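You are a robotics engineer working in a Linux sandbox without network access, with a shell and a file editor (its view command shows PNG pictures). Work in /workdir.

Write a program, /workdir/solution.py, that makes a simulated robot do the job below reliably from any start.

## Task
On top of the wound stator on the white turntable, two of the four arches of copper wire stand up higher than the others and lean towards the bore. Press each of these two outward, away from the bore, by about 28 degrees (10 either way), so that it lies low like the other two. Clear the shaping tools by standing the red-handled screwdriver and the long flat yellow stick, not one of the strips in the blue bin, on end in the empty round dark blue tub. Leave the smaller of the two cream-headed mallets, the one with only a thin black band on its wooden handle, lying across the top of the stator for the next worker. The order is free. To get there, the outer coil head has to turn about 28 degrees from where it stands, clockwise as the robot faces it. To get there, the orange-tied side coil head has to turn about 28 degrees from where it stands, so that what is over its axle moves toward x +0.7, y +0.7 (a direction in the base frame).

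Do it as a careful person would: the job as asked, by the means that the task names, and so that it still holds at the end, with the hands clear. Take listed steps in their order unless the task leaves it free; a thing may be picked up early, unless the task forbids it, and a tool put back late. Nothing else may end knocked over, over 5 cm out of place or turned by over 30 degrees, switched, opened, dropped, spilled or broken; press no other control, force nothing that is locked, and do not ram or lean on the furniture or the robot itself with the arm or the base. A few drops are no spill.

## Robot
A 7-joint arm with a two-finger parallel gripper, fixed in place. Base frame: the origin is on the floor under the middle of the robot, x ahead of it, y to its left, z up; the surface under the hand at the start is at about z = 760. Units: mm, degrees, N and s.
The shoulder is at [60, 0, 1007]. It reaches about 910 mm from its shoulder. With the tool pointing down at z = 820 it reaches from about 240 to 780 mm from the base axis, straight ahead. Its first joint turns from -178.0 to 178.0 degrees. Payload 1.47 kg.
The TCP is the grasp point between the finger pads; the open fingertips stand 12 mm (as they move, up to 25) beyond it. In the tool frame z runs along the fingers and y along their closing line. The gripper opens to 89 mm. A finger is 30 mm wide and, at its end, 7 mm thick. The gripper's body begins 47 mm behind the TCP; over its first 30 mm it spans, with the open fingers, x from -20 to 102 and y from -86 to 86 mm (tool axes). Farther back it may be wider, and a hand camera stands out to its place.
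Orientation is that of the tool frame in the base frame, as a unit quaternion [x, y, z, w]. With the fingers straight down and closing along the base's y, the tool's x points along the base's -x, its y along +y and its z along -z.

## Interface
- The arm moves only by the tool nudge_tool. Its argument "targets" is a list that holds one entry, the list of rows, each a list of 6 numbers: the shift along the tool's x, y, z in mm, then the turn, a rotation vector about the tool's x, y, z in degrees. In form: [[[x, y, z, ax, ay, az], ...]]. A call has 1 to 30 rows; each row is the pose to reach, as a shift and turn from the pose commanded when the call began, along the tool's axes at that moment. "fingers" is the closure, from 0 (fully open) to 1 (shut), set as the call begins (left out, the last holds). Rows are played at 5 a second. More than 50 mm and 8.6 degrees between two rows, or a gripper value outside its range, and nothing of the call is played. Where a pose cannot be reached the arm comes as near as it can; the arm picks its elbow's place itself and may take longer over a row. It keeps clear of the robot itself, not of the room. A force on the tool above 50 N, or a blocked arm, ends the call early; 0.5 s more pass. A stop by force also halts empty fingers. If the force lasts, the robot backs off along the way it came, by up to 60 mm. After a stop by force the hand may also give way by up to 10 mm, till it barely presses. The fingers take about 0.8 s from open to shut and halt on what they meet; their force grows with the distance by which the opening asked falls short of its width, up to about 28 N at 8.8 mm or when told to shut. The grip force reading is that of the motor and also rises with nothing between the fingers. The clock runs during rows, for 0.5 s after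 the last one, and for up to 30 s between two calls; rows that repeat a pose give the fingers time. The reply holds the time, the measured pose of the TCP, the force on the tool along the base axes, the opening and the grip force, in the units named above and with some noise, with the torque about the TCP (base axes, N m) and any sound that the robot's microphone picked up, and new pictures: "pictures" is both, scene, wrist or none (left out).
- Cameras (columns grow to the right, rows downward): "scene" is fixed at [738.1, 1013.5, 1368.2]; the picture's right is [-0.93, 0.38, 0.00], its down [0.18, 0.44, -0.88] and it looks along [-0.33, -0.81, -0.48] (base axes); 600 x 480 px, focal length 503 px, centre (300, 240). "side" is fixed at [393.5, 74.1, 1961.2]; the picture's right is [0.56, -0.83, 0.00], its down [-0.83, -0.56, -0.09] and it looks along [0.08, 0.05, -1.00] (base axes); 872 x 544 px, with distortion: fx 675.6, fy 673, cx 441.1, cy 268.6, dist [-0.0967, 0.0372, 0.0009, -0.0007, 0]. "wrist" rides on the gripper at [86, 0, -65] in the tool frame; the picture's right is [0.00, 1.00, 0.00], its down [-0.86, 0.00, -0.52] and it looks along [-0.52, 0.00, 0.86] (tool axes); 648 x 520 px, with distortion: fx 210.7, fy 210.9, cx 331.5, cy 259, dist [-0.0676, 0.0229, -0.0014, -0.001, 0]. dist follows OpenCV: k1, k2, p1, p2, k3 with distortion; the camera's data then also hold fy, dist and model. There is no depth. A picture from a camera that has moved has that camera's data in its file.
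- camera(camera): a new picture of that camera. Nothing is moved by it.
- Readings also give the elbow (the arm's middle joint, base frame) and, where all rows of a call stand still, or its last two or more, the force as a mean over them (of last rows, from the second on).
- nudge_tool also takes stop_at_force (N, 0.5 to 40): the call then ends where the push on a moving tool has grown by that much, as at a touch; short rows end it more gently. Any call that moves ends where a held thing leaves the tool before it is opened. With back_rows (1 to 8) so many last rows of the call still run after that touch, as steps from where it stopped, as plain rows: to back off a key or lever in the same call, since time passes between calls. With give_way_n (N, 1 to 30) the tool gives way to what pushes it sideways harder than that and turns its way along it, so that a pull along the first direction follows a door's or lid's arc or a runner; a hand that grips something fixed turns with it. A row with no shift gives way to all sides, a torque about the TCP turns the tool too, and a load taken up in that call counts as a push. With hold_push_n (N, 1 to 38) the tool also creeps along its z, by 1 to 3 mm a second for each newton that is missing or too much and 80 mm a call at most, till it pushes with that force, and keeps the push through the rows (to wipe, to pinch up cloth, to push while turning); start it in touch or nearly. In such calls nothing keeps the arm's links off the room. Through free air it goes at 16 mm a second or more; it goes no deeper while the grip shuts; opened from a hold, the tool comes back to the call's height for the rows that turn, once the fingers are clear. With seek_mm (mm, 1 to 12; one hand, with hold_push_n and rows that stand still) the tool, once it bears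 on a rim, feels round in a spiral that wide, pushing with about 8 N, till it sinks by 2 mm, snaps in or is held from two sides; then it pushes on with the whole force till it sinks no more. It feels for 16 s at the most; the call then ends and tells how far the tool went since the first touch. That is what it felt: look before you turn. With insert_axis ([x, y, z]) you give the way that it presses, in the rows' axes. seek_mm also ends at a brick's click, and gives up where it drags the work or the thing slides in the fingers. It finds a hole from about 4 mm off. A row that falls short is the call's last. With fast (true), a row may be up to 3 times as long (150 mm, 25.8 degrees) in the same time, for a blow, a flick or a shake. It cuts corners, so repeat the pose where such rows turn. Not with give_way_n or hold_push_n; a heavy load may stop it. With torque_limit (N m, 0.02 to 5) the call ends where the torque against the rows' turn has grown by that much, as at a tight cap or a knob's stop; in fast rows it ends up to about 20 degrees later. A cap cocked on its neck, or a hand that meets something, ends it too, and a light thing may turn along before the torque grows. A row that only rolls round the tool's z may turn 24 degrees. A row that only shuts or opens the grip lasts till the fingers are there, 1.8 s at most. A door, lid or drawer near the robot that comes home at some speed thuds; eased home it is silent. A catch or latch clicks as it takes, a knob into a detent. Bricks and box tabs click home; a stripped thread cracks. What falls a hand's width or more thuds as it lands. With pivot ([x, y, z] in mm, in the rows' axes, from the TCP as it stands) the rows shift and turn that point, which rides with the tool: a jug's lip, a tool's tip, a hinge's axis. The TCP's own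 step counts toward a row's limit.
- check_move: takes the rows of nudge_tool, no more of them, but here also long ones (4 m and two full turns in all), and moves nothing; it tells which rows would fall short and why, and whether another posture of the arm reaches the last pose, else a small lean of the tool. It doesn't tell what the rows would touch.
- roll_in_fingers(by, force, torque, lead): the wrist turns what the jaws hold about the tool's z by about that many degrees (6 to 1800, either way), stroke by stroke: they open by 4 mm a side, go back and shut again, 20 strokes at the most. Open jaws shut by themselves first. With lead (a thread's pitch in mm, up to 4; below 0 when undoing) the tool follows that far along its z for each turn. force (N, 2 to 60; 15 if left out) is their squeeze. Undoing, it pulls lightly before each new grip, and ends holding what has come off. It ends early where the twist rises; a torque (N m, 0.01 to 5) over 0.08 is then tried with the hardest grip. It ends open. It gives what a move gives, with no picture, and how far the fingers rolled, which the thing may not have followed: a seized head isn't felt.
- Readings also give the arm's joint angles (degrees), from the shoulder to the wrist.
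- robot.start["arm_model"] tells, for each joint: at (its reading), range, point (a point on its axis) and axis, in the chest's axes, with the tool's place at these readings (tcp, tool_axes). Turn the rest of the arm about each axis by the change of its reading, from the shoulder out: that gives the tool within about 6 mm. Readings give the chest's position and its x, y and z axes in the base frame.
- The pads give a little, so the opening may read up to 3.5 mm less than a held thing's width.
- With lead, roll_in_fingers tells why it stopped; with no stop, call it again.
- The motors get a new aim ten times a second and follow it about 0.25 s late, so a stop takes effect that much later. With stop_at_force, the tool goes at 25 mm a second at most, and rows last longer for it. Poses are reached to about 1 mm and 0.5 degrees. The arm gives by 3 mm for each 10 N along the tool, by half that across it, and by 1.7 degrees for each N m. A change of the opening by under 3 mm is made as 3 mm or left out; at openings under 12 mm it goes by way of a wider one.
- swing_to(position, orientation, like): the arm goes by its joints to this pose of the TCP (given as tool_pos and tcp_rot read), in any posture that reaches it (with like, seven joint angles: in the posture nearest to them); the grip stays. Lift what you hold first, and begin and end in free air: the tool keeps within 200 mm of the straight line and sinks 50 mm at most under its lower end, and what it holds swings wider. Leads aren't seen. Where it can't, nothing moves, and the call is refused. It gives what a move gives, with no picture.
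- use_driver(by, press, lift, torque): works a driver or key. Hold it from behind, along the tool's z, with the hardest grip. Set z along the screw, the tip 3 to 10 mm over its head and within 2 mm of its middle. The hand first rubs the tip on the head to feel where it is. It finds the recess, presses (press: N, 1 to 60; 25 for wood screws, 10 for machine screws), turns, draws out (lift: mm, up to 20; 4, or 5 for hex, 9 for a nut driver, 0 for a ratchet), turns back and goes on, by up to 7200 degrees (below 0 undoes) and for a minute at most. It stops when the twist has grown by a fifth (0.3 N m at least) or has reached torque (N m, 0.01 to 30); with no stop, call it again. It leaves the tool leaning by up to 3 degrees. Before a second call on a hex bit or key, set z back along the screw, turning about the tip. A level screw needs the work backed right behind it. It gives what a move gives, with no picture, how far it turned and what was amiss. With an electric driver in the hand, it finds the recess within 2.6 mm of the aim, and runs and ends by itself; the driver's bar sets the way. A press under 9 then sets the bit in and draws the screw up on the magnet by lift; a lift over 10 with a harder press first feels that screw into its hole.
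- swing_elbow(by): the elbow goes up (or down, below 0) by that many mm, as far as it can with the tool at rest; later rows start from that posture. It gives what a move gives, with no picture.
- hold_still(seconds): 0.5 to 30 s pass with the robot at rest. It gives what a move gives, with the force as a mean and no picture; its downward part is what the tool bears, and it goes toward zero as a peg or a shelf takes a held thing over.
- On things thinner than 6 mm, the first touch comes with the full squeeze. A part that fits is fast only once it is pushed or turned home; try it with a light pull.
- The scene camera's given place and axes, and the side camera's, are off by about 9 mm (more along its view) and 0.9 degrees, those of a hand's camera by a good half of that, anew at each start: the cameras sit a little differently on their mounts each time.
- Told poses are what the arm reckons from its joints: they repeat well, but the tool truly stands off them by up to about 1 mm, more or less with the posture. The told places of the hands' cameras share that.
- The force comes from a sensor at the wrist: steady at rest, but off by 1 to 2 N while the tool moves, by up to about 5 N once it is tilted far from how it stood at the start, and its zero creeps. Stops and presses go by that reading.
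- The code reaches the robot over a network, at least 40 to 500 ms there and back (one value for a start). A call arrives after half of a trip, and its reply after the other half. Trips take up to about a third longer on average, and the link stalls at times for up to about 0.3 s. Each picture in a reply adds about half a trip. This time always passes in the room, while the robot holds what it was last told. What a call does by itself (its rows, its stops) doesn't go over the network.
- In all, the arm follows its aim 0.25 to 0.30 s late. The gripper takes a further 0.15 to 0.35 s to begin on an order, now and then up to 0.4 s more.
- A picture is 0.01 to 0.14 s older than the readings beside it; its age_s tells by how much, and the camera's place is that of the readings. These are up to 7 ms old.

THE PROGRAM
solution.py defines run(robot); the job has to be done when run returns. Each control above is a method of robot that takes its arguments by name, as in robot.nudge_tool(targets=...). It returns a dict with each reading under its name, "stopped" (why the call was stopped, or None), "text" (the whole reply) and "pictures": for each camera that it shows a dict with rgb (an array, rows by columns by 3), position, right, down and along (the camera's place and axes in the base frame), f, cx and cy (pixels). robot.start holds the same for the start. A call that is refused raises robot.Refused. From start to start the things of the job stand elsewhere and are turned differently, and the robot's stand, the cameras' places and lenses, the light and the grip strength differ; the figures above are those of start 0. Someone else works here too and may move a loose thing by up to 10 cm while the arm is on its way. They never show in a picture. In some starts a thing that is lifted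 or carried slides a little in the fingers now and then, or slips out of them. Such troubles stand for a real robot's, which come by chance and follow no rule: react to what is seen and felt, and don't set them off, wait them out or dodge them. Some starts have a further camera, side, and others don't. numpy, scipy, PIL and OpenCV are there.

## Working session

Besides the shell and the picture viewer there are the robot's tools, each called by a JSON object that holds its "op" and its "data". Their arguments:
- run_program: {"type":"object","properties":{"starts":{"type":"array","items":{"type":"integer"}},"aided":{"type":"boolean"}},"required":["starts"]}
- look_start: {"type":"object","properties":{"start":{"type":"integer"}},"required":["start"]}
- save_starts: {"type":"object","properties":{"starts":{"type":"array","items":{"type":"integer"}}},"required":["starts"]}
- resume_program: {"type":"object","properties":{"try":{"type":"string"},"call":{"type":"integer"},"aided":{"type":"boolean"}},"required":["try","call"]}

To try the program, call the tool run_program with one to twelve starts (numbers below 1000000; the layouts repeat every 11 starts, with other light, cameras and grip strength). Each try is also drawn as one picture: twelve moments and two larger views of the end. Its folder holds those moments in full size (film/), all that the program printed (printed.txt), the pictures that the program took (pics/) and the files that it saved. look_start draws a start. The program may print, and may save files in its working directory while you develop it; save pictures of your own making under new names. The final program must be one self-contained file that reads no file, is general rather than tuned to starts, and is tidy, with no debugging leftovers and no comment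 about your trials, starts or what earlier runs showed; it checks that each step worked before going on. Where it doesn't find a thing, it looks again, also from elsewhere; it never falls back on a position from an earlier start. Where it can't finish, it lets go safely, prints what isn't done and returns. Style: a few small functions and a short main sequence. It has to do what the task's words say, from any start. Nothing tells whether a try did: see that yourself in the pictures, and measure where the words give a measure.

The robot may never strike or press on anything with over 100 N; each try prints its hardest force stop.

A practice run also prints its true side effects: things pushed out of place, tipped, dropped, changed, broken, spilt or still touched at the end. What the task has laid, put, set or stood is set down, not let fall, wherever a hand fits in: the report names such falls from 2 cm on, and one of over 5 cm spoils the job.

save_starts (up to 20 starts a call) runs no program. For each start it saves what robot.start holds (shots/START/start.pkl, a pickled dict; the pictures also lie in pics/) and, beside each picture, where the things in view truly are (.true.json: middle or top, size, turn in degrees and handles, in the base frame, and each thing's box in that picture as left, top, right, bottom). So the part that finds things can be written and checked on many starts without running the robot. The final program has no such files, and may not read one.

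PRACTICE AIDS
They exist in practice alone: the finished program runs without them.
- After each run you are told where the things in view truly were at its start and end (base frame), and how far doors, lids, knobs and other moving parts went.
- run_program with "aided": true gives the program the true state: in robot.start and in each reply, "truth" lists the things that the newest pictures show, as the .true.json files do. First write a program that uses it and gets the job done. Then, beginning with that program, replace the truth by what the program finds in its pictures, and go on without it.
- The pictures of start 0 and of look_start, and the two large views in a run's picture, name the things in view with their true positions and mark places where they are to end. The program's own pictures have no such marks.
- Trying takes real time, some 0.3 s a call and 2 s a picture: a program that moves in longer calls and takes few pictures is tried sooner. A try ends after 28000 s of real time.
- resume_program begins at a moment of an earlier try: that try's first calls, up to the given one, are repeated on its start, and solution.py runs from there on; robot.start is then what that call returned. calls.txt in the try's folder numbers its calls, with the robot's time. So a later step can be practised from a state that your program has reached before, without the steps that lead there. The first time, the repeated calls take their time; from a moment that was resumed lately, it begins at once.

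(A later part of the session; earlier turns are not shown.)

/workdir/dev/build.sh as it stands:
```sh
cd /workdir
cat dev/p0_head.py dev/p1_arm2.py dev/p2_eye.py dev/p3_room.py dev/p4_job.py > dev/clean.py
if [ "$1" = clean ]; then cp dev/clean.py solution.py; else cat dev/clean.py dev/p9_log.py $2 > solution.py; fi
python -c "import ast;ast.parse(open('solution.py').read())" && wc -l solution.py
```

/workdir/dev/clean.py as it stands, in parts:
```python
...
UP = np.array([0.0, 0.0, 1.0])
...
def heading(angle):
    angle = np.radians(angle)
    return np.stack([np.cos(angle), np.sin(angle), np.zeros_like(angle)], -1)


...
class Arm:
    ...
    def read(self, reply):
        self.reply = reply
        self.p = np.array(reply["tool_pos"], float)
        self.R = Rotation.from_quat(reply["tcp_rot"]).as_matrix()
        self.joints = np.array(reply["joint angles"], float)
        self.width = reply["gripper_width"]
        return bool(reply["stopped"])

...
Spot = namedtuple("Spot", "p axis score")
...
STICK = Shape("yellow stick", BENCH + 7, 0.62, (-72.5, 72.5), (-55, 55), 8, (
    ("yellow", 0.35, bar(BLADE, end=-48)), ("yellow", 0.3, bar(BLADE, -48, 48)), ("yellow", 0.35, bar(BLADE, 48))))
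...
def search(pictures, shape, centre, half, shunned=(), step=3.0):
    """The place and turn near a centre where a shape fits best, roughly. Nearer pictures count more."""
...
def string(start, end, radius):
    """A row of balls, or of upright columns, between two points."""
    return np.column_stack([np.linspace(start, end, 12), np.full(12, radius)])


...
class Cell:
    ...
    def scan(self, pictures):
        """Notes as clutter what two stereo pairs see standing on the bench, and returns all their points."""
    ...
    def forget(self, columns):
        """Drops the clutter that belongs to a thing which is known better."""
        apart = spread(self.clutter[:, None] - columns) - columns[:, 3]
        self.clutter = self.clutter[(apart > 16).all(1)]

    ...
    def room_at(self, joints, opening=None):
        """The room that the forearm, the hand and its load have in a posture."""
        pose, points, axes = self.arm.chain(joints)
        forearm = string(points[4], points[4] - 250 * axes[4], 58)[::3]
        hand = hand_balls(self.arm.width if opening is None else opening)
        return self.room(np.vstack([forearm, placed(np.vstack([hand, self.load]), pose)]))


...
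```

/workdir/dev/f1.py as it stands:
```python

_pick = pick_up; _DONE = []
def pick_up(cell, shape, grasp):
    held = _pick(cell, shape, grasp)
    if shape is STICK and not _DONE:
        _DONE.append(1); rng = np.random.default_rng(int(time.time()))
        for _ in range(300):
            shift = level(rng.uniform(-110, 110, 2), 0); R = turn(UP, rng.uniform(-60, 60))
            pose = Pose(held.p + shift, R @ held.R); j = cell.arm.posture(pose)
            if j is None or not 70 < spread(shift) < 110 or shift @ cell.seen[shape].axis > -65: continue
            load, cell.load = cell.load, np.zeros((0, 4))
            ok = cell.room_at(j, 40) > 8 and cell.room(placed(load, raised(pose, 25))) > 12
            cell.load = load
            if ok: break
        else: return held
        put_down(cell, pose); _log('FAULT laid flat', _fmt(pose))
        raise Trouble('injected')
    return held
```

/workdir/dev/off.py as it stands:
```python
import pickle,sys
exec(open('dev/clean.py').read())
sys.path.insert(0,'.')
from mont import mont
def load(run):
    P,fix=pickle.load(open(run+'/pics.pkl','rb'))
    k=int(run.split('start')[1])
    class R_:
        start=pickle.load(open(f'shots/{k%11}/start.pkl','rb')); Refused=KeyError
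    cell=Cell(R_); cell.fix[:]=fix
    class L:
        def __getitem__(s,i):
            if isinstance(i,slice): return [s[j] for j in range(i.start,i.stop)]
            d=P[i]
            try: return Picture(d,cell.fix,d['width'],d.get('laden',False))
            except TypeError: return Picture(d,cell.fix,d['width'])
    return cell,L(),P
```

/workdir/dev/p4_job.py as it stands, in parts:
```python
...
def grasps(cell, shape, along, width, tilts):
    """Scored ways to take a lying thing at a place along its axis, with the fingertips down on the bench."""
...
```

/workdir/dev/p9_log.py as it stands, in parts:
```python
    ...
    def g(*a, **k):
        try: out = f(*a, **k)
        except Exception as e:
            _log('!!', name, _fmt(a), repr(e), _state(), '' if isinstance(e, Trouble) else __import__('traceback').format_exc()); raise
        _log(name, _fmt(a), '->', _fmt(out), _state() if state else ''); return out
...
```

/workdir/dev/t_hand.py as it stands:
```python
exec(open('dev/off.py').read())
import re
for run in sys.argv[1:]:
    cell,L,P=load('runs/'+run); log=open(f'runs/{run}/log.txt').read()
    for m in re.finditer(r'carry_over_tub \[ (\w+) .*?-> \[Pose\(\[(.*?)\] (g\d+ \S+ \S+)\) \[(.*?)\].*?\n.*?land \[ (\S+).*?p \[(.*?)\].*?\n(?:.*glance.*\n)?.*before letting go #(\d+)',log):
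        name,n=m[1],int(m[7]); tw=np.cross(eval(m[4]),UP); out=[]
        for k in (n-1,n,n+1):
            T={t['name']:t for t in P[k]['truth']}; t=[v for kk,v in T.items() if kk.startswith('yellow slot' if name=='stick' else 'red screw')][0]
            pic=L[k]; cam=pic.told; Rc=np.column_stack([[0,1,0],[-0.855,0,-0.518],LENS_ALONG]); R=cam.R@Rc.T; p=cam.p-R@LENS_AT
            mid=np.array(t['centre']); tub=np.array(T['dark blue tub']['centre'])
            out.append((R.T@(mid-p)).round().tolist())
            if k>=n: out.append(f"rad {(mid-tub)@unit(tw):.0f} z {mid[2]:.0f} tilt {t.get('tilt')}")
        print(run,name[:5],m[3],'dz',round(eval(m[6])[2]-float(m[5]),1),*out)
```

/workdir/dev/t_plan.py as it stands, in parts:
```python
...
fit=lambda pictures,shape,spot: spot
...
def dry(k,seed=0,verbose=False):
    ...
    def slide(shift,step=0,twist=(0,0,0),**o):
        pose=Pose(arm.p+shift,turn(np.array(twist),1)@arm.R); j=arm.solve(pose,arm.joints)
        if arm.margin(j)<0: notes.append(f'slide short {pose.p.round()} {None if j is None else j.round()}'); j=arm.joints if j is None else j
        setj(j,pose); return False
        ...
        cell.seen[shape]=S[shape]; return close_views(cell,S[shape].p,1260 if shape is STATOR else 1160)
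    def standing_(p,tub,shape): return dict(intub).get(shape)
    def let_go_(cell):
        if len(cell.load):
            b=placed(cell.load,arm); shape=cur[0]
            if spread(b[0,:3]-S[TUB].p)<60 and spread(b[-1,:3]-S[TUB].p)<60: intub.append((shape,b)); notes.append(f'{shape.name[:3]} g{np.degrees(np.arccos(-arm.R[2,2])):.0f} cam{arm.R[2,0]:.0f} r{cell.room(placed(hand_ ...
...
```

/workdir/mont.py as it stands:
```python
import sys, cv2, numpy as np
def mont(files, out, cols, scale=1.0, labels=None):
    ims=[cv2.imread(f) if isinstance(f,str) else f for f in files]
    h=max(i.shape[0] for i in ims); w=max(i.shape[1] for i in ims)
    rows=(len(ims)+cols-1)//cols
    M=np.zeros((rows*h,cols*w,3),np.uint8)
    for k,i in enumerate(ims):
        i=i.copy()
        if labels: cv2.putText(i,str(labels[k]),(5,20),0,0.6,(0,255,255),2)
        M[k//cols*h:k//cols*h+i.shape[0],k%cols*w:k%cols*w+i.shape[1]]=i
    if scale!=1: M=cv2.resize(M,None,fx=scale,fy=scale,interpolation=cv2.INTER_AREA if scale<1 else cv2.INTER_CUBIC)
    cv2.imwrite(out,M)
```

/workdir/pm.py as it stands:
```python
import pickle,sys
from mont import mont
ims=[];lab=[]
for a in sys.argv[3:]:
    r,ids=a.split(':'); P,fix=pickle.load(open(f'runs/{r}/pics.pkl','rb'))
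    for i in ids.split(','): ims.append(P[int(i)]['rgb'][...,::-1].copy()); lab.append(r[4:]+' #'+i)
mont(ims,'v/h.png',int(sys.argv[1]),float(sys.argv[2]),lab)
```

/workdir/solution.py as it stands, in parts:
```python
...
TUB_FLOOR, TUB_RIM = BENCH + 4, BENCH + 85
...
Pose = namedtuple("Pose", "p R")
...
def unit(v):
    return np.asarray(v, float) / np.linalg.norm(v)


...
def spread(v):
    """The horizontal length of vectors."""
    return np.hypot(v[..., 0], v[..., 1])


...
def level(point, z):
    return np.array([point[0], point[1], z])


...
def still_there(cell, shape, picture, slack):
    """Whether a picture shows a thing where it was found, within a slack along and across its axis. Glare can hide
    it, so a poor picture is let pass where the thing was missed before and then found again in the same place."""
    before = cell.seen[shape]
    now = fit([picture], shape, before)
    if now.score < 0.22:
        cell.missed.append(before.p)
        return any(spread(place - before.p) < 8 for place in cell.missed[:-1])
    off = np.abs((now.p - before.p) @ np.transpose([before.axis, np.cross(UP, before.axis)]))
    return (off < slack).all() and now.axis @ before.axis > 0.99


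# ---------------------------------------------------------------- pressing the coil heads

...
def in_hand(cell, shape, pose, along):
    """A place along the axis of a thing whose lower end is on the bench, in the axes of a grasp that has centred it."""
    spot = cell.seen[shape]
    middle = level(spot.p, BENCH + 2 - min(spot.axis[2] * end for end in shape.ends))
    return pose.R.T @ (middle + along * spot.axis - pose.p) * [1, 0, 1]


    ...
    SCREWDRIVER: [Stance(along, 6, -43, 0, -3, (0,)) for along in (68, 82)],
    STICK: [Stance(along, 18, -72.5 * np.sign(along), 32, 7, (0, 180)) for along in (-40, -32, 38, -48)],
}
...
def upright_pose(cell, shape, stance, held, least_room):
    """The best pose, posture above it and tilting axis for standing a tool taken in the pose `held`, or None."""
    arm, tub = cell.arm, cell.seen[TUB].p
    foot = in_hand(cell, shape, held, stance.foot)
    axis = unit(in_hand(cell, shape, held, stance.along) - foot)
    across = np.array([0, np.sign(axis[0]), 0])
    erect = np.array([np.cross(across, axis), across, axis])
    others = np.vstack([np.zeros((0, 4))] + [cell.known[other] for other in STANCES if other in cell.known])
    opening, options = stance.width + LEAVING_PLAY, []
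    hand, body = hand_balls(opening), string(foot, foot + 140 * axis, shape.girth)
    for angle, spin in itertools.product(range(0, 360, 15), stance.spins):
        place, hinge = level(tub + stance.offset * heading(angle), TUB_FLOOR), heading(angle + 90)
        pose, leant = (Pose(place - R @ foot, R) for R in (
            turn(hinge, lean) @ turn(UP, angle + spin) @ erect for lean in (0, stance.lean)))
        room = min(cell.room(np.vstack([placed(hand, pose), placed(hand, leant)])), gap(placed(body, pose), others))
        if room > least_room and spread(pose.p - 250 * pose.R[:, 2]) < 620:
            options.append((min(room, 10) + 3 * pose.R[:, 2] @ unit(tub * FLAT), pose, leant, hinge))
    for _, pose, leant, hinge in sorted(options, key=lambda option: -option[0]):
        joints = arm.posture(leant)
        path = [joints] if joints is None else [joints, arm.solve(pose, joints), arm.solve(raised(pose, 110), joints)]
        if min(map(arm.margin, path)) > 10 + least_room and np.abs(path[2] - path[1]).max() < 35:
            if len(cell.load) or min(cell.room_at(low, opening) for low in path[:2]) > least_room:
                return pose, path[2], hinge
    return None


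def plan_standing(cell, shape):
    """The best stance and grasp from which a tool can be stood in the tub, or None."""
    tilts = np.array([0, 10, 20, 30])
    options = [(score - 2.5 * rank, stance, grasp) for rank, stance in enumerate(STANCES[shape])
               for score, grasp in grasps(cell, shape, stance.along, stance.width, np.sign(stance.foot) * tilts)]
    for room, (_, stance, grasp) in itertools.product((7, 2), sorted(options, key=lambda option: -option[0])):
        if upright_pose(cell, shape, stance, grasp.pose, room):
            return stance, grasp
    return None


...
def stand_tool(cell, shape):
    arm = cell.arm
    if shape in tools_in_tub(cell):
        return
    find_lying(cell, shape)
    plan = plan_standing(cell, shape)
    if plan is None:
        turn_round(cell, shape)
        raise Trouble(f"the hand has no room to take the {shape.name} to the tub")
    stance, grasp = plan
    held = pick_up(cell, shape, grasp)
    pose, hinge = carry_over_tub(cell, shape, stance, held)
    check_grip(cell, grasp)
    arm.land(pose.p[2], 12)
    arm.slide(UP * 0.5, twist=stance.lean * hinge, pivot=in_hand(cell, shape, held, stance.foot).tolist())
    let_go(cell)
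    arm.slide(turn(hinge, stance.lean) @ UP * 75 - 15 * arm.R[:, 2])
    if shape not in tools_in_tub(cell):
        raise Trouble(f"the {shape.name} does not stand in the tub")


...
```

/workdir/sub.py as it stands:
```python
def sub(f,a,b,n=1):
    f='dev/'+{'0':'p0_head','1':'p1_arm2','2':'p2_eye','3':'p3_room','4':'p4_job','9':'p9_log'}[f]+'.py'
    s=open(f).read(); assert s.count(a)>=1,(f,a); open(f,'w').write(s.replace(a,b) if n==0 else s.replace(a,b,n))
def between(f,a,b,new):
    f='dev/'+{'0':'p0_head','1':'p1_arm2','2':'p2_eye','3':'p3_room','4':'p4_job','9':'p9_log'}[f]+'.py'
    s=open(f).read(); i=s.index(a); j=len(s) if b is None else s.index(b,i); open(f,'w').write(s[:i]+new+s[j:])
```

```bash
cd /workdir; python dev/t_hand.py $(cd runs; ls -d 030_*) 2>&1 | sed 's/^030_start//; s/\.0\b//g'; for s in 41 38; do echo == $s; grep "!!\|stop:\|glance\|pick_up\|carry\|land\|spot_in.*130" runs/030_start$s/log.txt | grep -v "!! stand_tool\|!! lay\|stator" | sed 's/np.float64//; s/\.0\b//g; s/ | p.*F/ F/' | cut -c1-150; done
```

```text
38 screw g94 az30 camz-1 dz 1.2 [48, 1, 16] [47, -1, 17] rad -2 z 842 tilt 89 [48, 0, 15] rad 0 z 841 tilt 90
38 stick g95 az-0 camz1 dz -0.7 [-41, 1, 16] [-41, -0, 16] rad 42 z 836 tilt 96 [-40, -6, 15] rad 43 z 836 tilt 97
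41 screw g84 az-45 camz1 dz -0.5 [-47, -0, 25] [-47, -0, 25] rad -1 z 842 tilt 91 [-48, -1, 25] rad -1 z 841 tilt 90
41 stick g86 az-60 camz1 dz -8.5 [-39, 0, 27] [-35, 0, 29] rad 36 z 837 tilt 101 [-39, -1, 24] rad 40 z 833 tilt 109
44 screw g96 az-15 camz1 dz -1 [-31, 1, 14] [-33, -1, 16] rad -5 z 842 tilt 90 [-34, -1, 17] rad -4 z 841 tilt 90
44 stick g86 az-15 camz1 dz -1.5 [-38, 0, 24] [-39, -0, 26] rad 40 z 837 tilt 97 [-39, -1, 24] rad 42 z 836 tilt 98
== 41
153.7 spot_in [[#12 #13 #14] tub [536, -36, 845] 130] -> Spot([535.1, -35.5, 845] yaw 0 sl 0 s 0.50) 
167.7 spot_in [[#15 #16 #17] screwdriver [542, 130, 772] 130] -> Spot([546.8, 127.5, 770.9] yaw -46 sl -4.3 s 0.81) 
175.8   glance [#18] Spot([543.2, 131.4, 770.9] yaw -46 sl -4.3 s 0.70) off 5.4
181.9 land [ 785 4] -> None F [-0.2, 0, 0.9] w 20.3
188.9 pick_up [ screwdriver Grasp(68 1 0 [8, 28, 0, 112, 0, 40, 54])] -> Pose([594, 79, 785] g0 az67 camz-0) F [0.1, -0.2, -0.3] w 6.5
192.2   stop: the held thing left the tool; the commanded pose is now the  F [1.5, 1.2, 1.5] w 0
192.2 !! swing Pose([502, 50, 1005] g31 az6 camz0.5) [6.6, -25.4, 0, 147.6, -1, 26.8, 1.6] from [7.4, -23.1, -0.6, 145.9, -1.6, 27.7, 5.2] Trouble('th
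192.2 !! carry_over_tub [ screwdriver foot-43 Pose([594, 79, 785] g0 az67 camz-0)] Trouble('the arm was stopped on its way') F [1.5, 1.2, 1.5] w 0 
210.4 spot_in [[#21 #22 #23] tub [535.1, -35.5, 845] 130] -> Spot([535.2, -35.3, 845] yaw 0 sl 0 s 0.49) 
219.5 spot_in [[#24 #25 #26] screwdriver [546.7, 127.6, 773.8] 130] -> Spot([572.3, 56.5, 774.4] yaw -20 sl -6.3 s 0.83) 
229.7   glance [#27] Spot([574.8, 57.2, 774.4] yaw -20 sl -6.3 s 0.76) off 2.7
235.8 land [ 787.2 4] -> None F [-0.3, -0.6, 1] w 19.9
242.7 pick_up [ screwdriver Grasp(82 1 -10 [1, 43, 0, 84, 4, 62, 19])] -> Pose([653, 28, 787] g10 az159 camz-0.2) F [-0.2, -0.3, -0.8] w 5.5
247.1   glance [#28] Spot([534.5, -36, 845] yaw 0 sl 0 s 0.61) off 1
265.2 carry_over_tub [ screwdriver foot-43 Pose([653, 28, 787] g10 az159 camz-0.2)] -> [Pose([519, -19, 891] g84 az-45 camz1) [-0.7, -0.7, 0]] F [2, 1
273.6 land [ 891.4 12] -> None F [2.3, 1.9, -1.4] w 5.5
300.4 spot_in [[#31 #32 #33] tub [535.2, -35.3, 845] 130] -> Spot([535.1, -35.6, 845] yaw 0 sl 0 s 0.68) 
310 spot_in [[#34 #35 #36] tub [535.1, -35.6, 845] 130] -> Spot([535.1, -35.5, 845] yaw 0 sl 0 s 0.66) 
324.6 spot_in [[#37 #38 #39] stick [725.5, 37.5, 767] 130] -> Spot([724.4, 35.8, 760.2] yaw 50 sl 9.4 s 0.89) 
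335.6   glance [#40] Spot([727.9, 41.9, 760.2] yaw 51 sl 9.4 s 0.60) off 7
341.8 land [ 787.2 4] -> None F [0.2, 0.6, 1.6] w 31.5
348.7 pick_up [ stick Grasp(-40 -1 10 [-2, 40, 0, 92, 12, 42, 119])] -> Pose([695, 1, 786] g10 az49 camz-0.2) F [1, 0.5, 0.3] w 18.8
354.1   glance [#41] Spot([534.5, -35.8, 845] yaw 0 sl 0 s 0.80) off 0.6
362.6 carry_over_tub [ stick foot72.5 Pose([695, 1, 786] g10 az49 camz-0.2)] -> [Pose([508, 11, 881] g86 az-60 camz1) [-0.9, -0.5, 0]] F [1.8, 1.1, -2
373.5 land [ 881.2 12] -> None F [1.5, 1.2, -1.6] w 18.4
397.5 spot_in [[#44 #45 #46] tub [535.1, -35.5, 845] 130] -> Spot([535.1, -35.7, 845] yaw 0 sl 0 s 0.64) 
421.5 spot_in [[#50 #51 #52] mallet [333, -403, 778] 130] -> Spot([328.9, -406.2, 776.4] yaw 161 sl -4.9 s 0.81) 
433.5   glance [#53] Spot([331.7, -406.5, 776.4] yaw 161 sl -4.9 s 0.76) off 2.8
439.5 land [ 785 4] -> None F [0.1, 0, 0.6] w 39.1
446.3 pick_up [ mallet Grasp(-35 1 0 [-54, 24, 0, 118, 0, 38, 145])] -> Pose([362, -418, 784] g0 az144 camz0) F [0.4, 0, -1.5] w 25.3
452.2   glance [#54] Spot([440.1, -228.8, 968] yaw 0 sl 0 s 0.72) off 1.1
459.5 land [ 991.2 18] -> None F [-0.3, -0.2, 0.2] w 25.3
== 38
135.2 spot_in [[#12 #13 #14] tub [420, 348, 845] 130] -> Spot([423, 346.6, 845] yaw 0 sl 0 s 0.58) 
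151 spot_in [[#15 #16 #17] screwdriver [330, 406, 772] 130] -> Spot([329.1, 403.8, 769.8] yaw -96 sl -3 s 0.90) 
160.1   glance [#18] Spot([328.3, 405.1, 769.8] yaw -96 sl -3 s 0.14) off 1.5
160.1 !! pick_up [ screwdriver Grasp(68 1 -30 [52, 5, 0, 148, 89, 15, 62])] Trouble('the red screwdriver has been moved') F [-1.1, 0.4, -1.1] w 19.7 
178.6 spot_in [[#20 #21 #22] tub [423, 346.6, 845] 130] -> Spot([442.9, 414.8, 845] yaw 0 sl 0 s 0.56) 
188.7 spot_in [[#23 #24 #25] screwdriver [329.1, 403.8, 769.8] 130] -> Spot([329.1, 403.8, 769.8] yaw -96 sl -4 s 0.90) 
199.7   glance [#26] Spot([324.9, 386.3, 769.8] yaw -95 sl -4 s 0.34) off 18
199.7 !! pick_up [ screwdriver Grasp(82 1 0 [51, 9, 0, 140, 0, 30, 147])] Trouble('the red screwdriver has been moved') F [0.1, -0.3, 0.6] w 19.7 
219.1 spot_in [[#28 #29 #30] tub [442.9, 414.8, 845] 130] -> Spot([442.9, 414.3, 845] yaw 0 sl 0 s 0.55) 
230 spot_in [[#31 #32 #33] screwdriver [329.1, 403.8, 769.8] 130] -> Spot([329.2, 404, 770.8] yaw -96 sl -4.1 s 0.91) 
240.8   glance [#34] Spot([325.8, 383.7, 770.8] yaw -95 sl -4.1 s 0.29) off 20.6
240.8 !! pick_up [ screwdriver Grasp(68 1 -10 [51, 7, 0, 145, 16, 19, 132])] Trouble('the red screwdriver has been moved') F [-0.5, -0.6, 0.3] w 19.9 
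261.4 spot_in [[#36 #37 #38] tub [442.9, 414.3, 845] 130] -> Spot([442.8, 414.3, 845] yaw 0 sl 0 s 0.56) 
273.5 spot_in [[#39 #40 #41] screwdriver [329.2, 404, 770.8] 130] -> Spot([329.3, 403.9, 770.5] yaw -96 sl -4.1 s 0.90) 
281.7   glance [#42] Spot([329.6, 403, 770.5] yaw -96 sl -4.1 s 0.92) off 0.9
287.1 land [ 785 4] -> None F [-0.4, -0.4, 0.7] w 20.4
293.3 pick_up [ screwdriver Grasp(82 -1 0 [51, 9, 0, 140, 0, 30, -33])] -> Pose([321, 323, 786] g0 az16 camz0) F [0, -0.3, -0.5] w 6.7
295.9   glance [#43] Spot([442.3, 415, 845] yaw 0 sl 0 s 0.73) off 0.9
306 carry_over_tub [ screwdriver foot-43 Pose([321, 323, 786] g0 az16 camz0)] -> [Pose([424, 403, 887] g94 az30 camz-1) [0.5, -0.9, 0]] F [-5.7, -1.9,
313.9 land [ 886.8 12] -> None F [-5.9, -1.4, -2.5] w 6.7
338.2 spot_in [[#46 #47 #48] tub [442.8, 414.3, 845] 130] -> Spot([442.9, 414.4, 845] yaw 0 sl 0 s 0.63) 
348.1 spot_in [[#49 #50 #51] tub [442.9, 414.4, 845] 130] -> Spot([442.9, 414.2, 845] yaw 0 sl 0 s 0.63) 
361 spot_in [[#52 #53 #54] stick [485.5, 533.5, 767] 130] -> Spot([485.6, 537.2, 762.6] yaw 96 sl 9.2 s 0.91) 
372.4   glance [#55] Spot([483.7, 539.8, 762.6] yaw 96 sl 9.2 s 0.30) off 3.2
378 land [ 785 4] -> None F [-0.8, -0.8, 1.5] w 31.9
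384.4 pick_up [ stick Grasp(-40 -1 0 [49, 49, 0, 76, 0, 56, 134])] -> Pose([490, 498, 785] g0 az-159 camz0) F [-0.3, 0.1, 0.3] w 18.7
391.3   glance [#56] Spot([442.1, 414.9, 845] yaw 0 sl 0 s 0.80) off 1
400.2 carry_over_tub [ stick foot72.5 Pose([490, 498, 785] g0 az-159 camz0)] -> [Pose([390, 414, 876] g95 az-0 camz1) [-0, -1, 0]] F [-5.8, -2.7, -2] 
408.5 land [ 875.7 12] -> None F [-5.4, -2.4, -0.9] w 18.7
431.1 spot_in [[#59 #60 #61] tub [442.9, 414.2, 845] 130] -> Spot([443, 414.1, 845] yaw 0 sl 0 s 0.60) 
453.2 spot_in [[#65 #66 #67] mallet [521, -55, 778] 130] -> Spot([519.5, -56.1, 775.9] yaw -155 sl -4.3 s 0.86) 
463.2   glance [#68] Spot([523.8, -52.2, 775.9] yaw -155 sl -4.3 s 0.77) off 5.8
468.8 land [ 785 4] -> None F [-0.5, 0, 1] w 38.9
475.2 pick_up [ mallet Grasp(-35 1 0 [-5, 21, 0, 123, 0, 36, 150])] -> Pose([551, -41, 785] g0 az0 camz-0) F [-0.1, 0.1, -1.6] w 25.2
480.8   glance [#69] Spot([471.6, 147.9, 968] yaw 0 sl 0 s 0.76) off 1.3
487.9 land [ 992.5 18] -> None F [-0.6, 0.1, 0.6] w 25.2
```

```bash
cd /workdir; sh dev/build.sh clean >/dev/null; sh dev/build.sh; cat > dev/t_38.py <<'E'
exec(open('dev/off.py').read())
import re
for run in sys.argv[1:]:
    cell,L,P=load('runs/'+run); log=open(f'runs/{run}/log.txt').read()
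    m=re.search(r'spot_in \[\[#(\d+) #\d+ #\d+\] stick .*? 130\] -> Spot\((\[.*?\]) yaw (\S+) sl (\S+) s',log); n=int(m[1])
    sl=np.radians(float(m[4])); spot=cell.seen[STICK]=Spot(np.array(eval(m[2])),heading(float(m[3]))*np.cos(sl)+UP*np.sin(sl),1)
    cell.scan(L[n-3:n]); cell.scan(L[n:n+3]); cell.forget(string(*(spot.p + np.outer(STICK.ends, spot.axis)), 11))
    out=[]
    for along in (-40,38,45):
        G=sorted(grasps(cell,STICK,along,18,-np.sign(along)*np.array([0,10,20,30])),key=lambda o:-o[0])[:2]
        out.append(f"{along}: "+' '.join(f"{s:.0f}(r{cell.room_at(g.joints,32):.0f} {g.keys[1][1]},{g.keys[1][2]})" for s,g in G))
    print(run,' | '.join(out))
E
python dev/t_38.py 029_start35 029_start36 029_start37 029_start39 029_start40 029_start42 029_start43 030_start44 030_start41; python pm.py 3 0.8 030_start38:18,26,58
```

```text
1063 solution.py
029_start35 -40: 16(r25 1,0) 16(r14 -1,0) | 38:  | 45: 
029_start36 -40: 16(r19 1,0) 16(r17 -1,0) | 38:  | 45: 
029_start37 -40: 16(r27 1,10) 16(r25 1,0) | 38:  | 45: 
029_start39 -40: 17(r27 1,10) 17(r27 -1,10) | 38:  | 45: 
029_start40 -40: 16(r25 1,0) 16(r19 -1,0) | 38:  | 45: 
029_start42 -40: 16(r27 1,10) 16(r25 1,0) | 38:  | 45: 
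029_start43 -40: 16(r25 1,0) 16(r25 -1,0) | 38:  | 45: 
030_start44 -40: 16(r25 1,10) 16(r18 -1,10) | 38:  | 45: 
030_start41 -40: 17(r27 1,10) 17(r27 -1,10) | 38:  | 45: 
```

View /workdir/v/h.png

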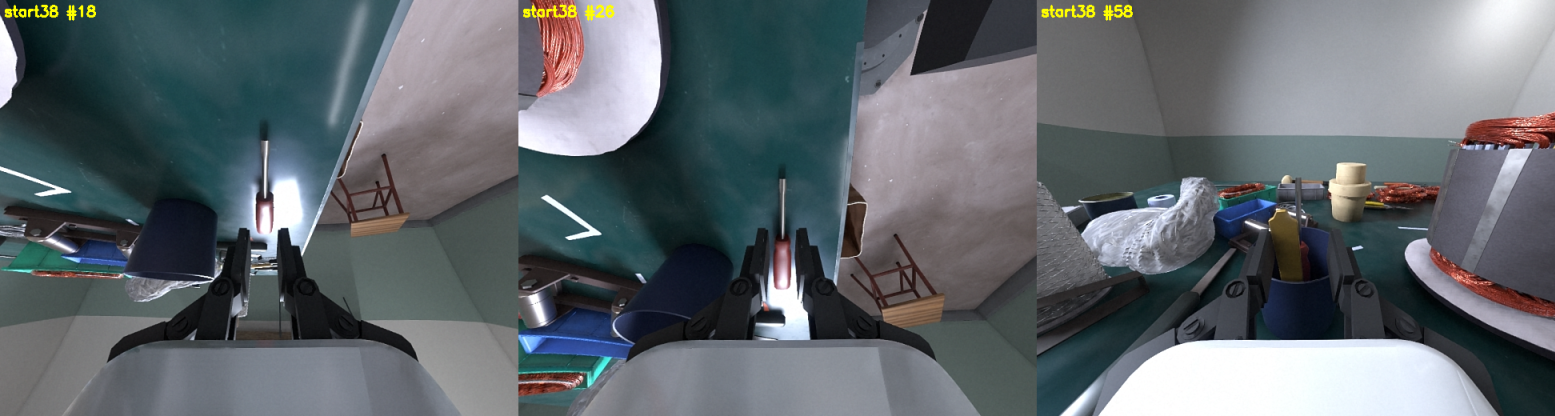

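```bash
cd /workdir; python - <<'E'
from sub import *
between('3','    now = fit([picture], shape, before)',None,'''    now = fit([picture], shape, before)
    off = np.abs((now.p - before.p) @ np.transpose([before.axis, np.cross(UP, before.axis)]))
    if now.score > 0.22 and (off < slack).all() and now.axis @ before.axis > 0.99:
        return True
    cell.missed.append(before.p)
    return now.score < 0.5 and any(spread(place - before.p) < 8 for place in cell.missed[:-1])


''')
sub('4',"score - 2.5 * rank","score - 5 * rank")
sub('4',"32, 7, (0, 180)) for along in (-40, -32, 38, -48)]","32.5, 10, (0, 180)) for along in (-40, -33, 38, -48)]")
sub('4',"""}


def standing""","""}
PIVOT_HEIGHT = 25


def pivot_in_hand(cell, shape, stance, held):
    \"\"\"The place just above a tool's foot about which it is leant, so that the foot swings free of the tub.\"\"\"
    return in_hand(cell, shape, held, stance.foot - PIVOT_HEIGHT * np.sign(stance.foot))


def standing""")
sub('4',"""    foot = in_hand(cell, shape, held, stance.foot)
    axis = unit(in_hand(cell, shape, held, stance.along) - foot)
""","""    pivot = pivot_in_hand(cell, shape, stance, held)
    axis = unit(in_hand(cell, shape, held, stance.along) - pivot)
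""")
sub('4',"string(foot, foot + 140 * axis, shape.girth)","string(pivot, pivot + 115 * axis, shape.girth)")
sub('4',"level(tub + stance.offset * heading(angle), TUB_FLOOR), heading","level(tub + stance.offset * heading(angle), TUB_FLOOR + PIVOT_HEIGHT), heading")
sub('4',"Pose(place - R @ foot, R)","Pose(place - R @ pivot, R)")
sub('4',"arm.slide(UP * 0.5, twist=stance.lean * hinge, pivot=in_hand(cell, shape, held, stance.foot).tolist())","arm.slide(np.zeros(3), twist=stance.lean * hinge, pivot=pivot_in_hand(cell, shape, stance, held).tolist())")
E
sh dev/build.sh; OMP_NUM_THREADS=1 timeout 500 python dev/t_plan.py 0 2>&1 | tail -12 | cut -c1-150; cat dev/f1.py >> solution.py
```

```text
1069 solution.py
0/0 j2 -40 z 1220 moves 109 room -2 cpu 6 ['red g81 cam-1 r19', 'yel g105 cam1 r16']
1/0 j2 -49 z 1220 moves 108 room -2 cpu 8 ['red g81 cam-1 r19', 'yel g105 cam1 r16']
2/0 j2 -49 z 1220 moves 105 room -2 cpu 5 ['red g91 cam1 r14', 'yel g105 cam1 r16']
3/0 j2 -46 z 1220 moves 144 room -2 cpu 8 ['put down', '!the hand has no room to take the red screwdriver to the tub', 'red g81 cam1 r19', 'yel g105 c
4/0 j2 -42 z 1220 moves 113 room 1 cpu 5 ['red g91 cam1 r14', 'yel g105 cam1 r16']
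5/0 j2 -49 z 1220 moves 109 room -2 cpu 7 ['red g61 cam1 r31', 'yel g105 cam1 r16']
6/0 j2 -43 z 1220 moves 107 room -2 cpu 5 ['red g91 cam1 r14', 'yel g105 cam1 r16']
7/0 j2 -43 z 1220 moves 103 room -2 cpu 6 ['red g91 cam1 r14', 'yel g105 cam1 r16']
8/0 j2 -48 z 1220 moves 107 room -2 cpu 7 ['red g91 cam1 r14', 'yel g95 cam1 r16']
9/0 j2 -35 z 1223 moves 112 room -2 cpu 4 ['red g91 cam1 r14', 'yel g105 cam1 r16']
10/0 j2 -40 z 1220 moves 120 room -2 cpu 7 ['red g81 cam1 r19', 'yel g105 cam1 r16']
```

{"op": "run_program", "data": {"starts": [45,47,50,52], "aided": true}}

```text
start 45: the program ran to its end; ended at 382 s after 208 calls; force stops 0; side effects: none; picture: runs/031_start45/film.png
truly, at the start (base frame, mm): outer coil head middle [501.0, 118.0, 971.0], turned to -28.0 degrees (shut -30.0, open 14.0); orange-tied side coil head middle [494.0, 174.0, 973.0], turned to -28.0 degrees (shut -30.0, open 14.0); red screwdriver middle [311.0, 441.0, 769.0], turned -123.0 degrees; dark blue tub middle [453.0, 377.0, 803.0], turned -88.0 degrees; yellow slot stick middle [486.0, 537.0, 769.0], turned -85.0 degrees; small nylon mallet middle [521.0, -54.0, 774.0], turned -154.0 degrees; wound stator middle [468.0, 148.0, 872.0], turned -135.0 degrees; inner coil head middle [438.0, 182.0, 964.0], turned to -0.0 degrees (shut -30.0, open 36.0); untied side coil head middle [438.0, 118.0, 964.0], turned to -0.0 degrees (shut -30.0, open 14.0); orange tie scrap middle [372.0, 527.0, 760.0], its own corners [[367.0, 543.0, 760.0], [367.0, 528.0, 760.0], [377.0, 511.0, 760.0], [376.0, 543.0, 760.0]], 100% lying open; flat file middle [449.0, 551.0, 767.0], turned -7.0 degrees; tongs arm middle [421.0, 656.0, 800.0], turned to -0.0 degrees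 (shut 0.0, open 17.0); cradle roller middle [589.0, 487.0, 792.0], turned to -0.0 degrees (shut 0.0, open 360.0); paper offcut middle [550.0, 436.0, 760.0], its own corners [[547.0, 448.0, 760.0], [545.0, 424.0, 760.0], [553.0, 424.0, 760.0], [555.0, 447.0, 760.0]], 100% lying open
truly, at the end (base frame, mm): outer coil head middle [513.0, 115.0, 961.0], turned to 1.8 degrees (shut -30.0, open 14.0); orange-tied side coil head middle [499.0, 185.0, 964.0], turned to -1.7 degrees (shut -30.0, open 14.0); red screwdriver middle [451.0, 375.0, 841.0], turned 17.0 degrees; dark blue tub middle [453.0, 377.0, 803.0], turned -88.0 degrees; yellow slot stick middle [459.0, 351.0, 819.0], turned -19.0 degrees; small nylon mallet middle [475.0, 126.0, 981.0], turned -81.0 degrees; wound stator middle [468.0, 147.0, 872.0], turned -129.0 degrees; untied side coil head middle [442.0, 115.0, 964.0], turned to -0.2 degrees (shut -30.0, open 14.0); inner coil head middle [436.0, 178.0, 964.0], turned to -0.1 degrees (shut -30.0, open 36.0); turntable middle [470.0, 150.0, 776.0], turned to 5.7 degrees (shut 0.0, open 360.0); insulation paper strip middle [647.0, 116.0, 760.0], its own corners [[652.0, 171.0, 760.0], [635.0, 62.0, 760.0], [641.0, 61.0, 760.0], [659.0, 170.0, 760.0]], 100% lying open; nylon shaping mandrel middle [726.0, 283.0, 832.0], turned -90.0 degrees; insulation paper strip middle [432.0, -49.0, 760.0], its own corners [[376.0, -33.0, 760.0], [375.0, -42.0, 760.0], [488.0, -65.0, 760.0], [490.0, -56.0, 760.0]], 100% lying open
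truly, parts that move: outer coil head turns from -30 (shut) to 14 (open) degrees: -28 at the start, -28 to 1.8 on the way, 1.8 at the end; orange-tied side coil head turns from -30 (shut) to 14 (open) degrees: -28 at the start, -28 to -1.7 on the way, -1.7 at the end; inner coil head turns from -30 (shut) to 36 (open) degrees: -0 at the start, -0.1 to -0 on the way, -0.1 at the end; untied side coil head turns from -30 (shut) to 14 (open) degrees: -0 at the start, -0.2 to -0 on the way, -0.2 at the end; tongs arm turns from 0 (shut) to 17 (open) degrees: -0 at the start, -0 to -0 on the way, -0 at the end; cradle roller turns from 0 (shut) to 360 (open) degrees: -0 at the start, -0 to -0 on the way, -0 at the end; turntable turns from 0 (shut) to 360 (open) degrees: 0 at the start, -0.5 to 6 on the way, 5.7 at the end; long-nose pliers handle turns from 0 (shut) to 32 (open) degrees: 0 at the start, 0 to 0 on the way, 0 at the end

start 47: the program ran to its end; ended at 570 s after 337 calls; force stops 0; side effects: none; picture: runs/031_start47/film.png
truly, at the start (base frame, mm): outer coil head middle [509.0, -271.0, 971.0], turned to -28.0 degrees (shut -30.0, open 14.0); orange-tied side coil head middle [543.0, -226.0, 973.0], turned to -28.0 degrees (shut -30.0, open 14.0); red screwdriver middle [576.0, 37.0, 769.0], turned -119.0 degrees; dark blue tub middle [629.0, -49.0, 803.0], turned -135.0 degrees; yellow slot stick middle [794.0, 37.0, 769.0], turned -130.0 degrees; small nylon mallet middle [401.0, -407.0, 774.0], turned 161.0 degrees; wound stator middle [506.0, -226.0, 872.0], turned -180.0 degrees; untied side coil head middle [464.0, -226.0, 964.0], turned to -0.0 degrees (shut -30.0, open 14.0); inner coil head middle [509.0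, -181.0, 964.0], turned to -0.0 degrees (shut -30.0, open 36.0)
truly, at the end (base frame, mm): outer coil head middle [505.0, -281.0, 962.0], turned to -1.4 degrees (shut -30.0, open 14.0); orange-tied side coil head middle [553.0, -229.0, 965.0], turned to -4.0 degrees (shut -30.0, open 14.0); red screwdriver middle [689.0, 2.0, 841.0], turned -19.0 degrees; dark blue tub middle [689.0, 4.0, 803.0], turned -136.0 degrees; yellow slot stick middle [794.0, 37.0, 769.0], turned -130.0 degrees; small nylon mallet middle [489.0, -242.0, 983.0], turned -148.0 degrees; wound stator middle [506.0, -226.0, 872.0], turned 176.0 degrees; untied side coil head middle [464.0, -223.0, 964.0], turned to -0.2 degrees (shut -30.0, open 14.0); inner coil head middle [513.0, -182.0, 964.0], turned to -0.1 degrees (shut -30.0, open 36.0); turntable middle [509.0, -226.0, 776.0], turned to -4.1 degrees (shut 0.0, open 360.0); turntable base middle [509.0, -226.0, 765.0], turned -135.0 degrees; insulation paper strip middle [342.0, -340.0, 760.0], its own corners [[313.0, -290.0, 760.0], [306.0, -295.0, 760.0], [370.0, -391.0, 760.0], [378.0, -386.0, 760.0]], 100% lying open; insulation paper strip middle [610.0, -375.0, 760.0], its own corners [[653.0, -340.0, 760.0], [563.0, -405.0, 760.0], [567.0, -410.0, 760.0], [657.0, -346.0, 760.0]], 100% lying open; thread offcut middle [365.0, -115.0, 761.0]; nylon shaping mandrel middle [784.0, -313.0, 832.0], turned -135.0 degrees
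truly, parts that move: outer coil head turns from -30 (shut) to 14 (open) degrees: -28 at the start, -28 to -1.4 on the way, -1.4 at the end; orange-tied side coil head turns from -30 (shut) to 14 (open) degrees: -28 at the start, -28 to -4 on the way, -4 at the end; untied side coil head turns from -30 (shut) to 14 (open) degrees: -0 at the start, -0.3 to -0 on the way, -0.2 at the end; inner coil head turns from -30 (shut) to 36 (open) degrees: -0 at the start, -0.1 to -0 on the way, -0.1 at the end; turntable turns from 0 (shut) to 360 (open) degrees: 0 at the start, -4.8 to 3 on the way, -4.1 at the end; long-nose pliers handle turns from 0 (shut) to 32 (open) degrees: 0 at the start, 0 to 0 on the way, 0 at the end; cradle roller turns from 0 (shut) to 360 (open) degrees: -0 at the start, -0 to -0 on the way, -0 at the end; tongs arm turns from 0 (shut) to 17 (open) degrees: -0 at the start, -0 to -0 on the way, -0 at the end
Not done: standing the stick in the tub (the hand has no room to take the yellow stick).

start 50: the program ran to its end; ended at 470 s after 230 calls; force stops 0; side effects: none; picture: runs/031_start50/film.png
truly, at the start (base frame, mm): outer coil head middle [368.0, -483.0, 971.0], turned to -28.0 degrees (shut -30.0, open 14.0); orange-tied side coil head middle [402.0, -438.0, 973.0], turned to -28.0 degrees (shut -30.0, open 14.0); red screwdriver middle [468.0, -112.0, 769.0], turned 48.0 degrees; dark blue tub middle [487.0, -219.0, 803.0], turned 59.0 degrees; yellow slot stick middle [653.0, -175.0, 769.0], turned -130.0 degrees; small nylon mallet middle [259.0, -619.0, 774.0], turned 161.0 degrees; wound stator middle [365.0, -438.0, 872.0], turned -180.0 degrees; inner coil head middle [368.0, -394.0,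 964.0], turned to -0.0 degrees (shut -30.0, open 36.0)
truly, at the end (base frame, mm): outer coil head middle [369.0, -493.0, 962.0], turned to -1.5 degrees (shut -30.0, open 14.0); orange-tied side coil head middle [415.0, -437.0, 962.0], turned to 3.1 degrees (shut -30.0, open 14.0); red screwdriver middle [487.0, -224.0, 841.0], turned 29.0 degrees; dark blue tub middle [487.0, -219.0, 803.0], turned 59.0 degrees; yellow slot stick middle [478.0, -183.0, 830.0], turned 102.0 degrees; small nylon mallet middle [352.0, -456.0, 981.0], turned -132.0 degrees; wound stator middle [365.0, -439.0, 872.0], turned -179.0 degrees; untied side coil head middle [323.0, -440.0, 964.0], turned to -0.3 degrees (shut -30.0, open 14.0); inner coil head middle [367.0, -394.0, 964.0], turned to -0.2 degrees (shut -30.0, open 36.0); turntable middle [368.0, -438.0, 776.0], turned to 1.3 degrees (shut 0.0, open 360.0); turntable base middle [368.0, -438.0, 765.0], turned -135.0 degrees; insulation paper strip middle [200.0, -552.0, 760.0], its own corners [[172.0, -502.0, 760.0], [164.0, -507.0, 760.0], [229.0, -603.0, 760.0], [236.0, -598.0, 760.0]], 100% lying open; thread offcut middle [224.0, -327.0, 761.0]; insulation paper strip middle [469.0, -588.0, 760.0], its own corners [[512.0, -552.0, 760.0], [422.0, -617.0, 760.0], [426.0, -623.0, 760.0], [516.0, -558.0, 760.0]], 100% lying open
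truly, parts that move: outer coil head turns from -30 (shut) to 14 (open) degrees: -28 at the start, -28 to -1.5 on the way, -1.5 at the end; orange-tied side coil head turns from -30 (shut) to 14 (open) degrees: -28 at the start, -28 to 3.1 on the way, 3.1 at the end; inner coil head turns from -30 (shut) to 36 (open) degrees: -0 at the start, -0.2 to -0 on the way, -0.2 at the end; untied side coil head turns from -30 (shut) to 14 (open) degrees: -0 at the start, -0.3 to -0 on the way, -0.3 at the end; turntable turns from 0 (shut) to 360 (open) degrees: 0 at the start, -4.1 to 3.1 on the way, 1.3 at the end; cradle roller turns from 0 (shut) to 360 (open) degrees: -0 at the start, -0 to -0 on the way, -0 at the end; tongs arm turns from 0 (shut) to 17 (open) degrees: -0 at the start, -0 to -0 on the way, -0 at the end; cradle roller turns from 0 (shut) to 360 (open) degrees: -0 at the start, -0 to -0 on the way, -0 at the end

start 52: the program ran to its end; ended at 540 s after 246 calls; force stops 0; side effects: none; picture: runs/031_start52/film.png
truly, at the start (base frame, mm): outer coil head middle [438.0, -271.0, 971.0], turned to -28.0 degrees (shut -30.0, open 14.0); orange-tied side coil head middle [473.0, -226.0, 973.0], turned to -28.0 degrees (shut -30.0, open 14.0); red screwdriver middle [570.0, 103.0, 769.0], turned -46.0 degrees; dark blue tub middle [535.0, -35.0, 803.0], turned -106.0 degrees; yellow slot stick middle [724.0, 37.0, 769.0], turned -130.0 degrees; small nylon mallet middle [330.0, -407.0, 774.0], turned 161.0 degrees; wound stator middle [435.0, -226.0, 872.0], turned -180.0 degrees; untied side coil head middle [393.0, -226.0, 964.0], turned to -0.0 degrees (shut -30.0, open 14.0); inner coil head middle [438.0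, -181.0, 964.0], turned to -0.0 degrees (shut -30.0, open 36.0); insulation paper strip middle [271.0, -340.0, 760.0], its own corners [[242.0, -290.0, 760.0], [235.0, -295.0, 760.0], [299.0, -391.0, 760.0], [307.0, -386.0, 760.0]], 100% lying open; phase insulation paper middle [163.0, -595.0, 761.0], its own corners [[158.0, -575.0, 760.0], [143.0, -599.0, 760.0], [148.0, -622.0, 761.0], [192.0, -593.0, 761.0]], 100% lying open; phase insulation paper middle [175.0, -600.0, 760.0], its own corners [[174.0, -568.0, 760.0], [151.0, -621.0, 760.0], [171.0, -630.0, 760.0], [195.0, -599.0, 760.0]], 100% lying open
truly, at the end (base frame, mm): outer coil head middle [444.0, -281.0, 961.0], turned to 1.3 degrees (shut -30.0, open 14.0); orange-tied side coil head middle [484.0, -222.0, 964.0], turned to -1.2 degrees (shut -30.0, open 14.0); red screwdriver middle [534.0, -37.0, 841.0], turned -90.0 degrees; dark blue tub middle [535.0, -34.0, 803.0], turned -105.0 degrees; yellow slot stick middle [545.0, -19.0, 819.0], turned -2.0 degrees; small nylon mallet middle [425.0, -246.0, 981.0], turned -125.0 degrees; wound stator middle [436.0, -227.0, 872.0], turned -175.0 degrees; untied side coil head middle [394.0, -230.0, 964.0], turned to -0.3 degrees (shut -30.0, open 14.0); inner coil head middle [435.0, -182.0, 964.0], turned to -0.2 degrees (shut -30.0, open 36.0); turntable middle [439.0, -226.0, 776.0], turned to 5.1 degrees (shut 0.0, open 360.0); turntable base middle [439.0, -226.0, 765.0], turned -135.0 degrees; insulation paper strip middle [539.0, -375.0, 760.0], its own corners [[582.0, -340.0, 760.0], [493.0, -405.0, 760.0], [497.0, -410.0, 760.0], [586.0, -346.0, 760.0]], 100% lying open; nylon shaping mandrel middle [714.0, -313.0, 832.0], turned -135.0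 degrees; insulation paper strip middle [271.0, -340.0, 760.0], its own corners [[242.0, -290.0, 760.0], [235.0, -295.0, 760.0], [299.0, -391.0, 760.0], [307.0, -386.0, 760.0]], 100% lying open
truly, parts that move: outer coil head turns from -30 (shut) to 14 (open) degrees: -28 at the start, -28 to 1.3 on the way, 1.3 at the end; orange-tied side coil head turns from -30 (shut) to 14 (open) degrees: -28 at the start, -28 to -1.2 on the way, -1.2 at the end; untied side coil head turns from -30 (shut) to 14 (open) degrees: -0 at the start, -0.3 to -0 on the way, -0.3 at the end; inner coil head turns from -30 (shut) to 36 (open) degrees: -0 at the start, -0.2 to -0 on the way, -0.2 at the end; turntable turns from 0 (shut) to 360 (open) degrees: 0 at the start, -1.7 to 5.4 on the way, 5.1 at the end; cradle roller turns from 0 (shut) to 360 (open) degrees: -0 at the start, -0 to -0 on the way, 0 at the end; tongs arm turns from 0 (shut) to 17 (open) degrees: -0 at the start, -0 to -0 on the way, -0 at the end; cradle roller turns from 0 (shut) to 360 (open) degrees: -0 at the start, -0 to -0 on the way, 0 at the end
```

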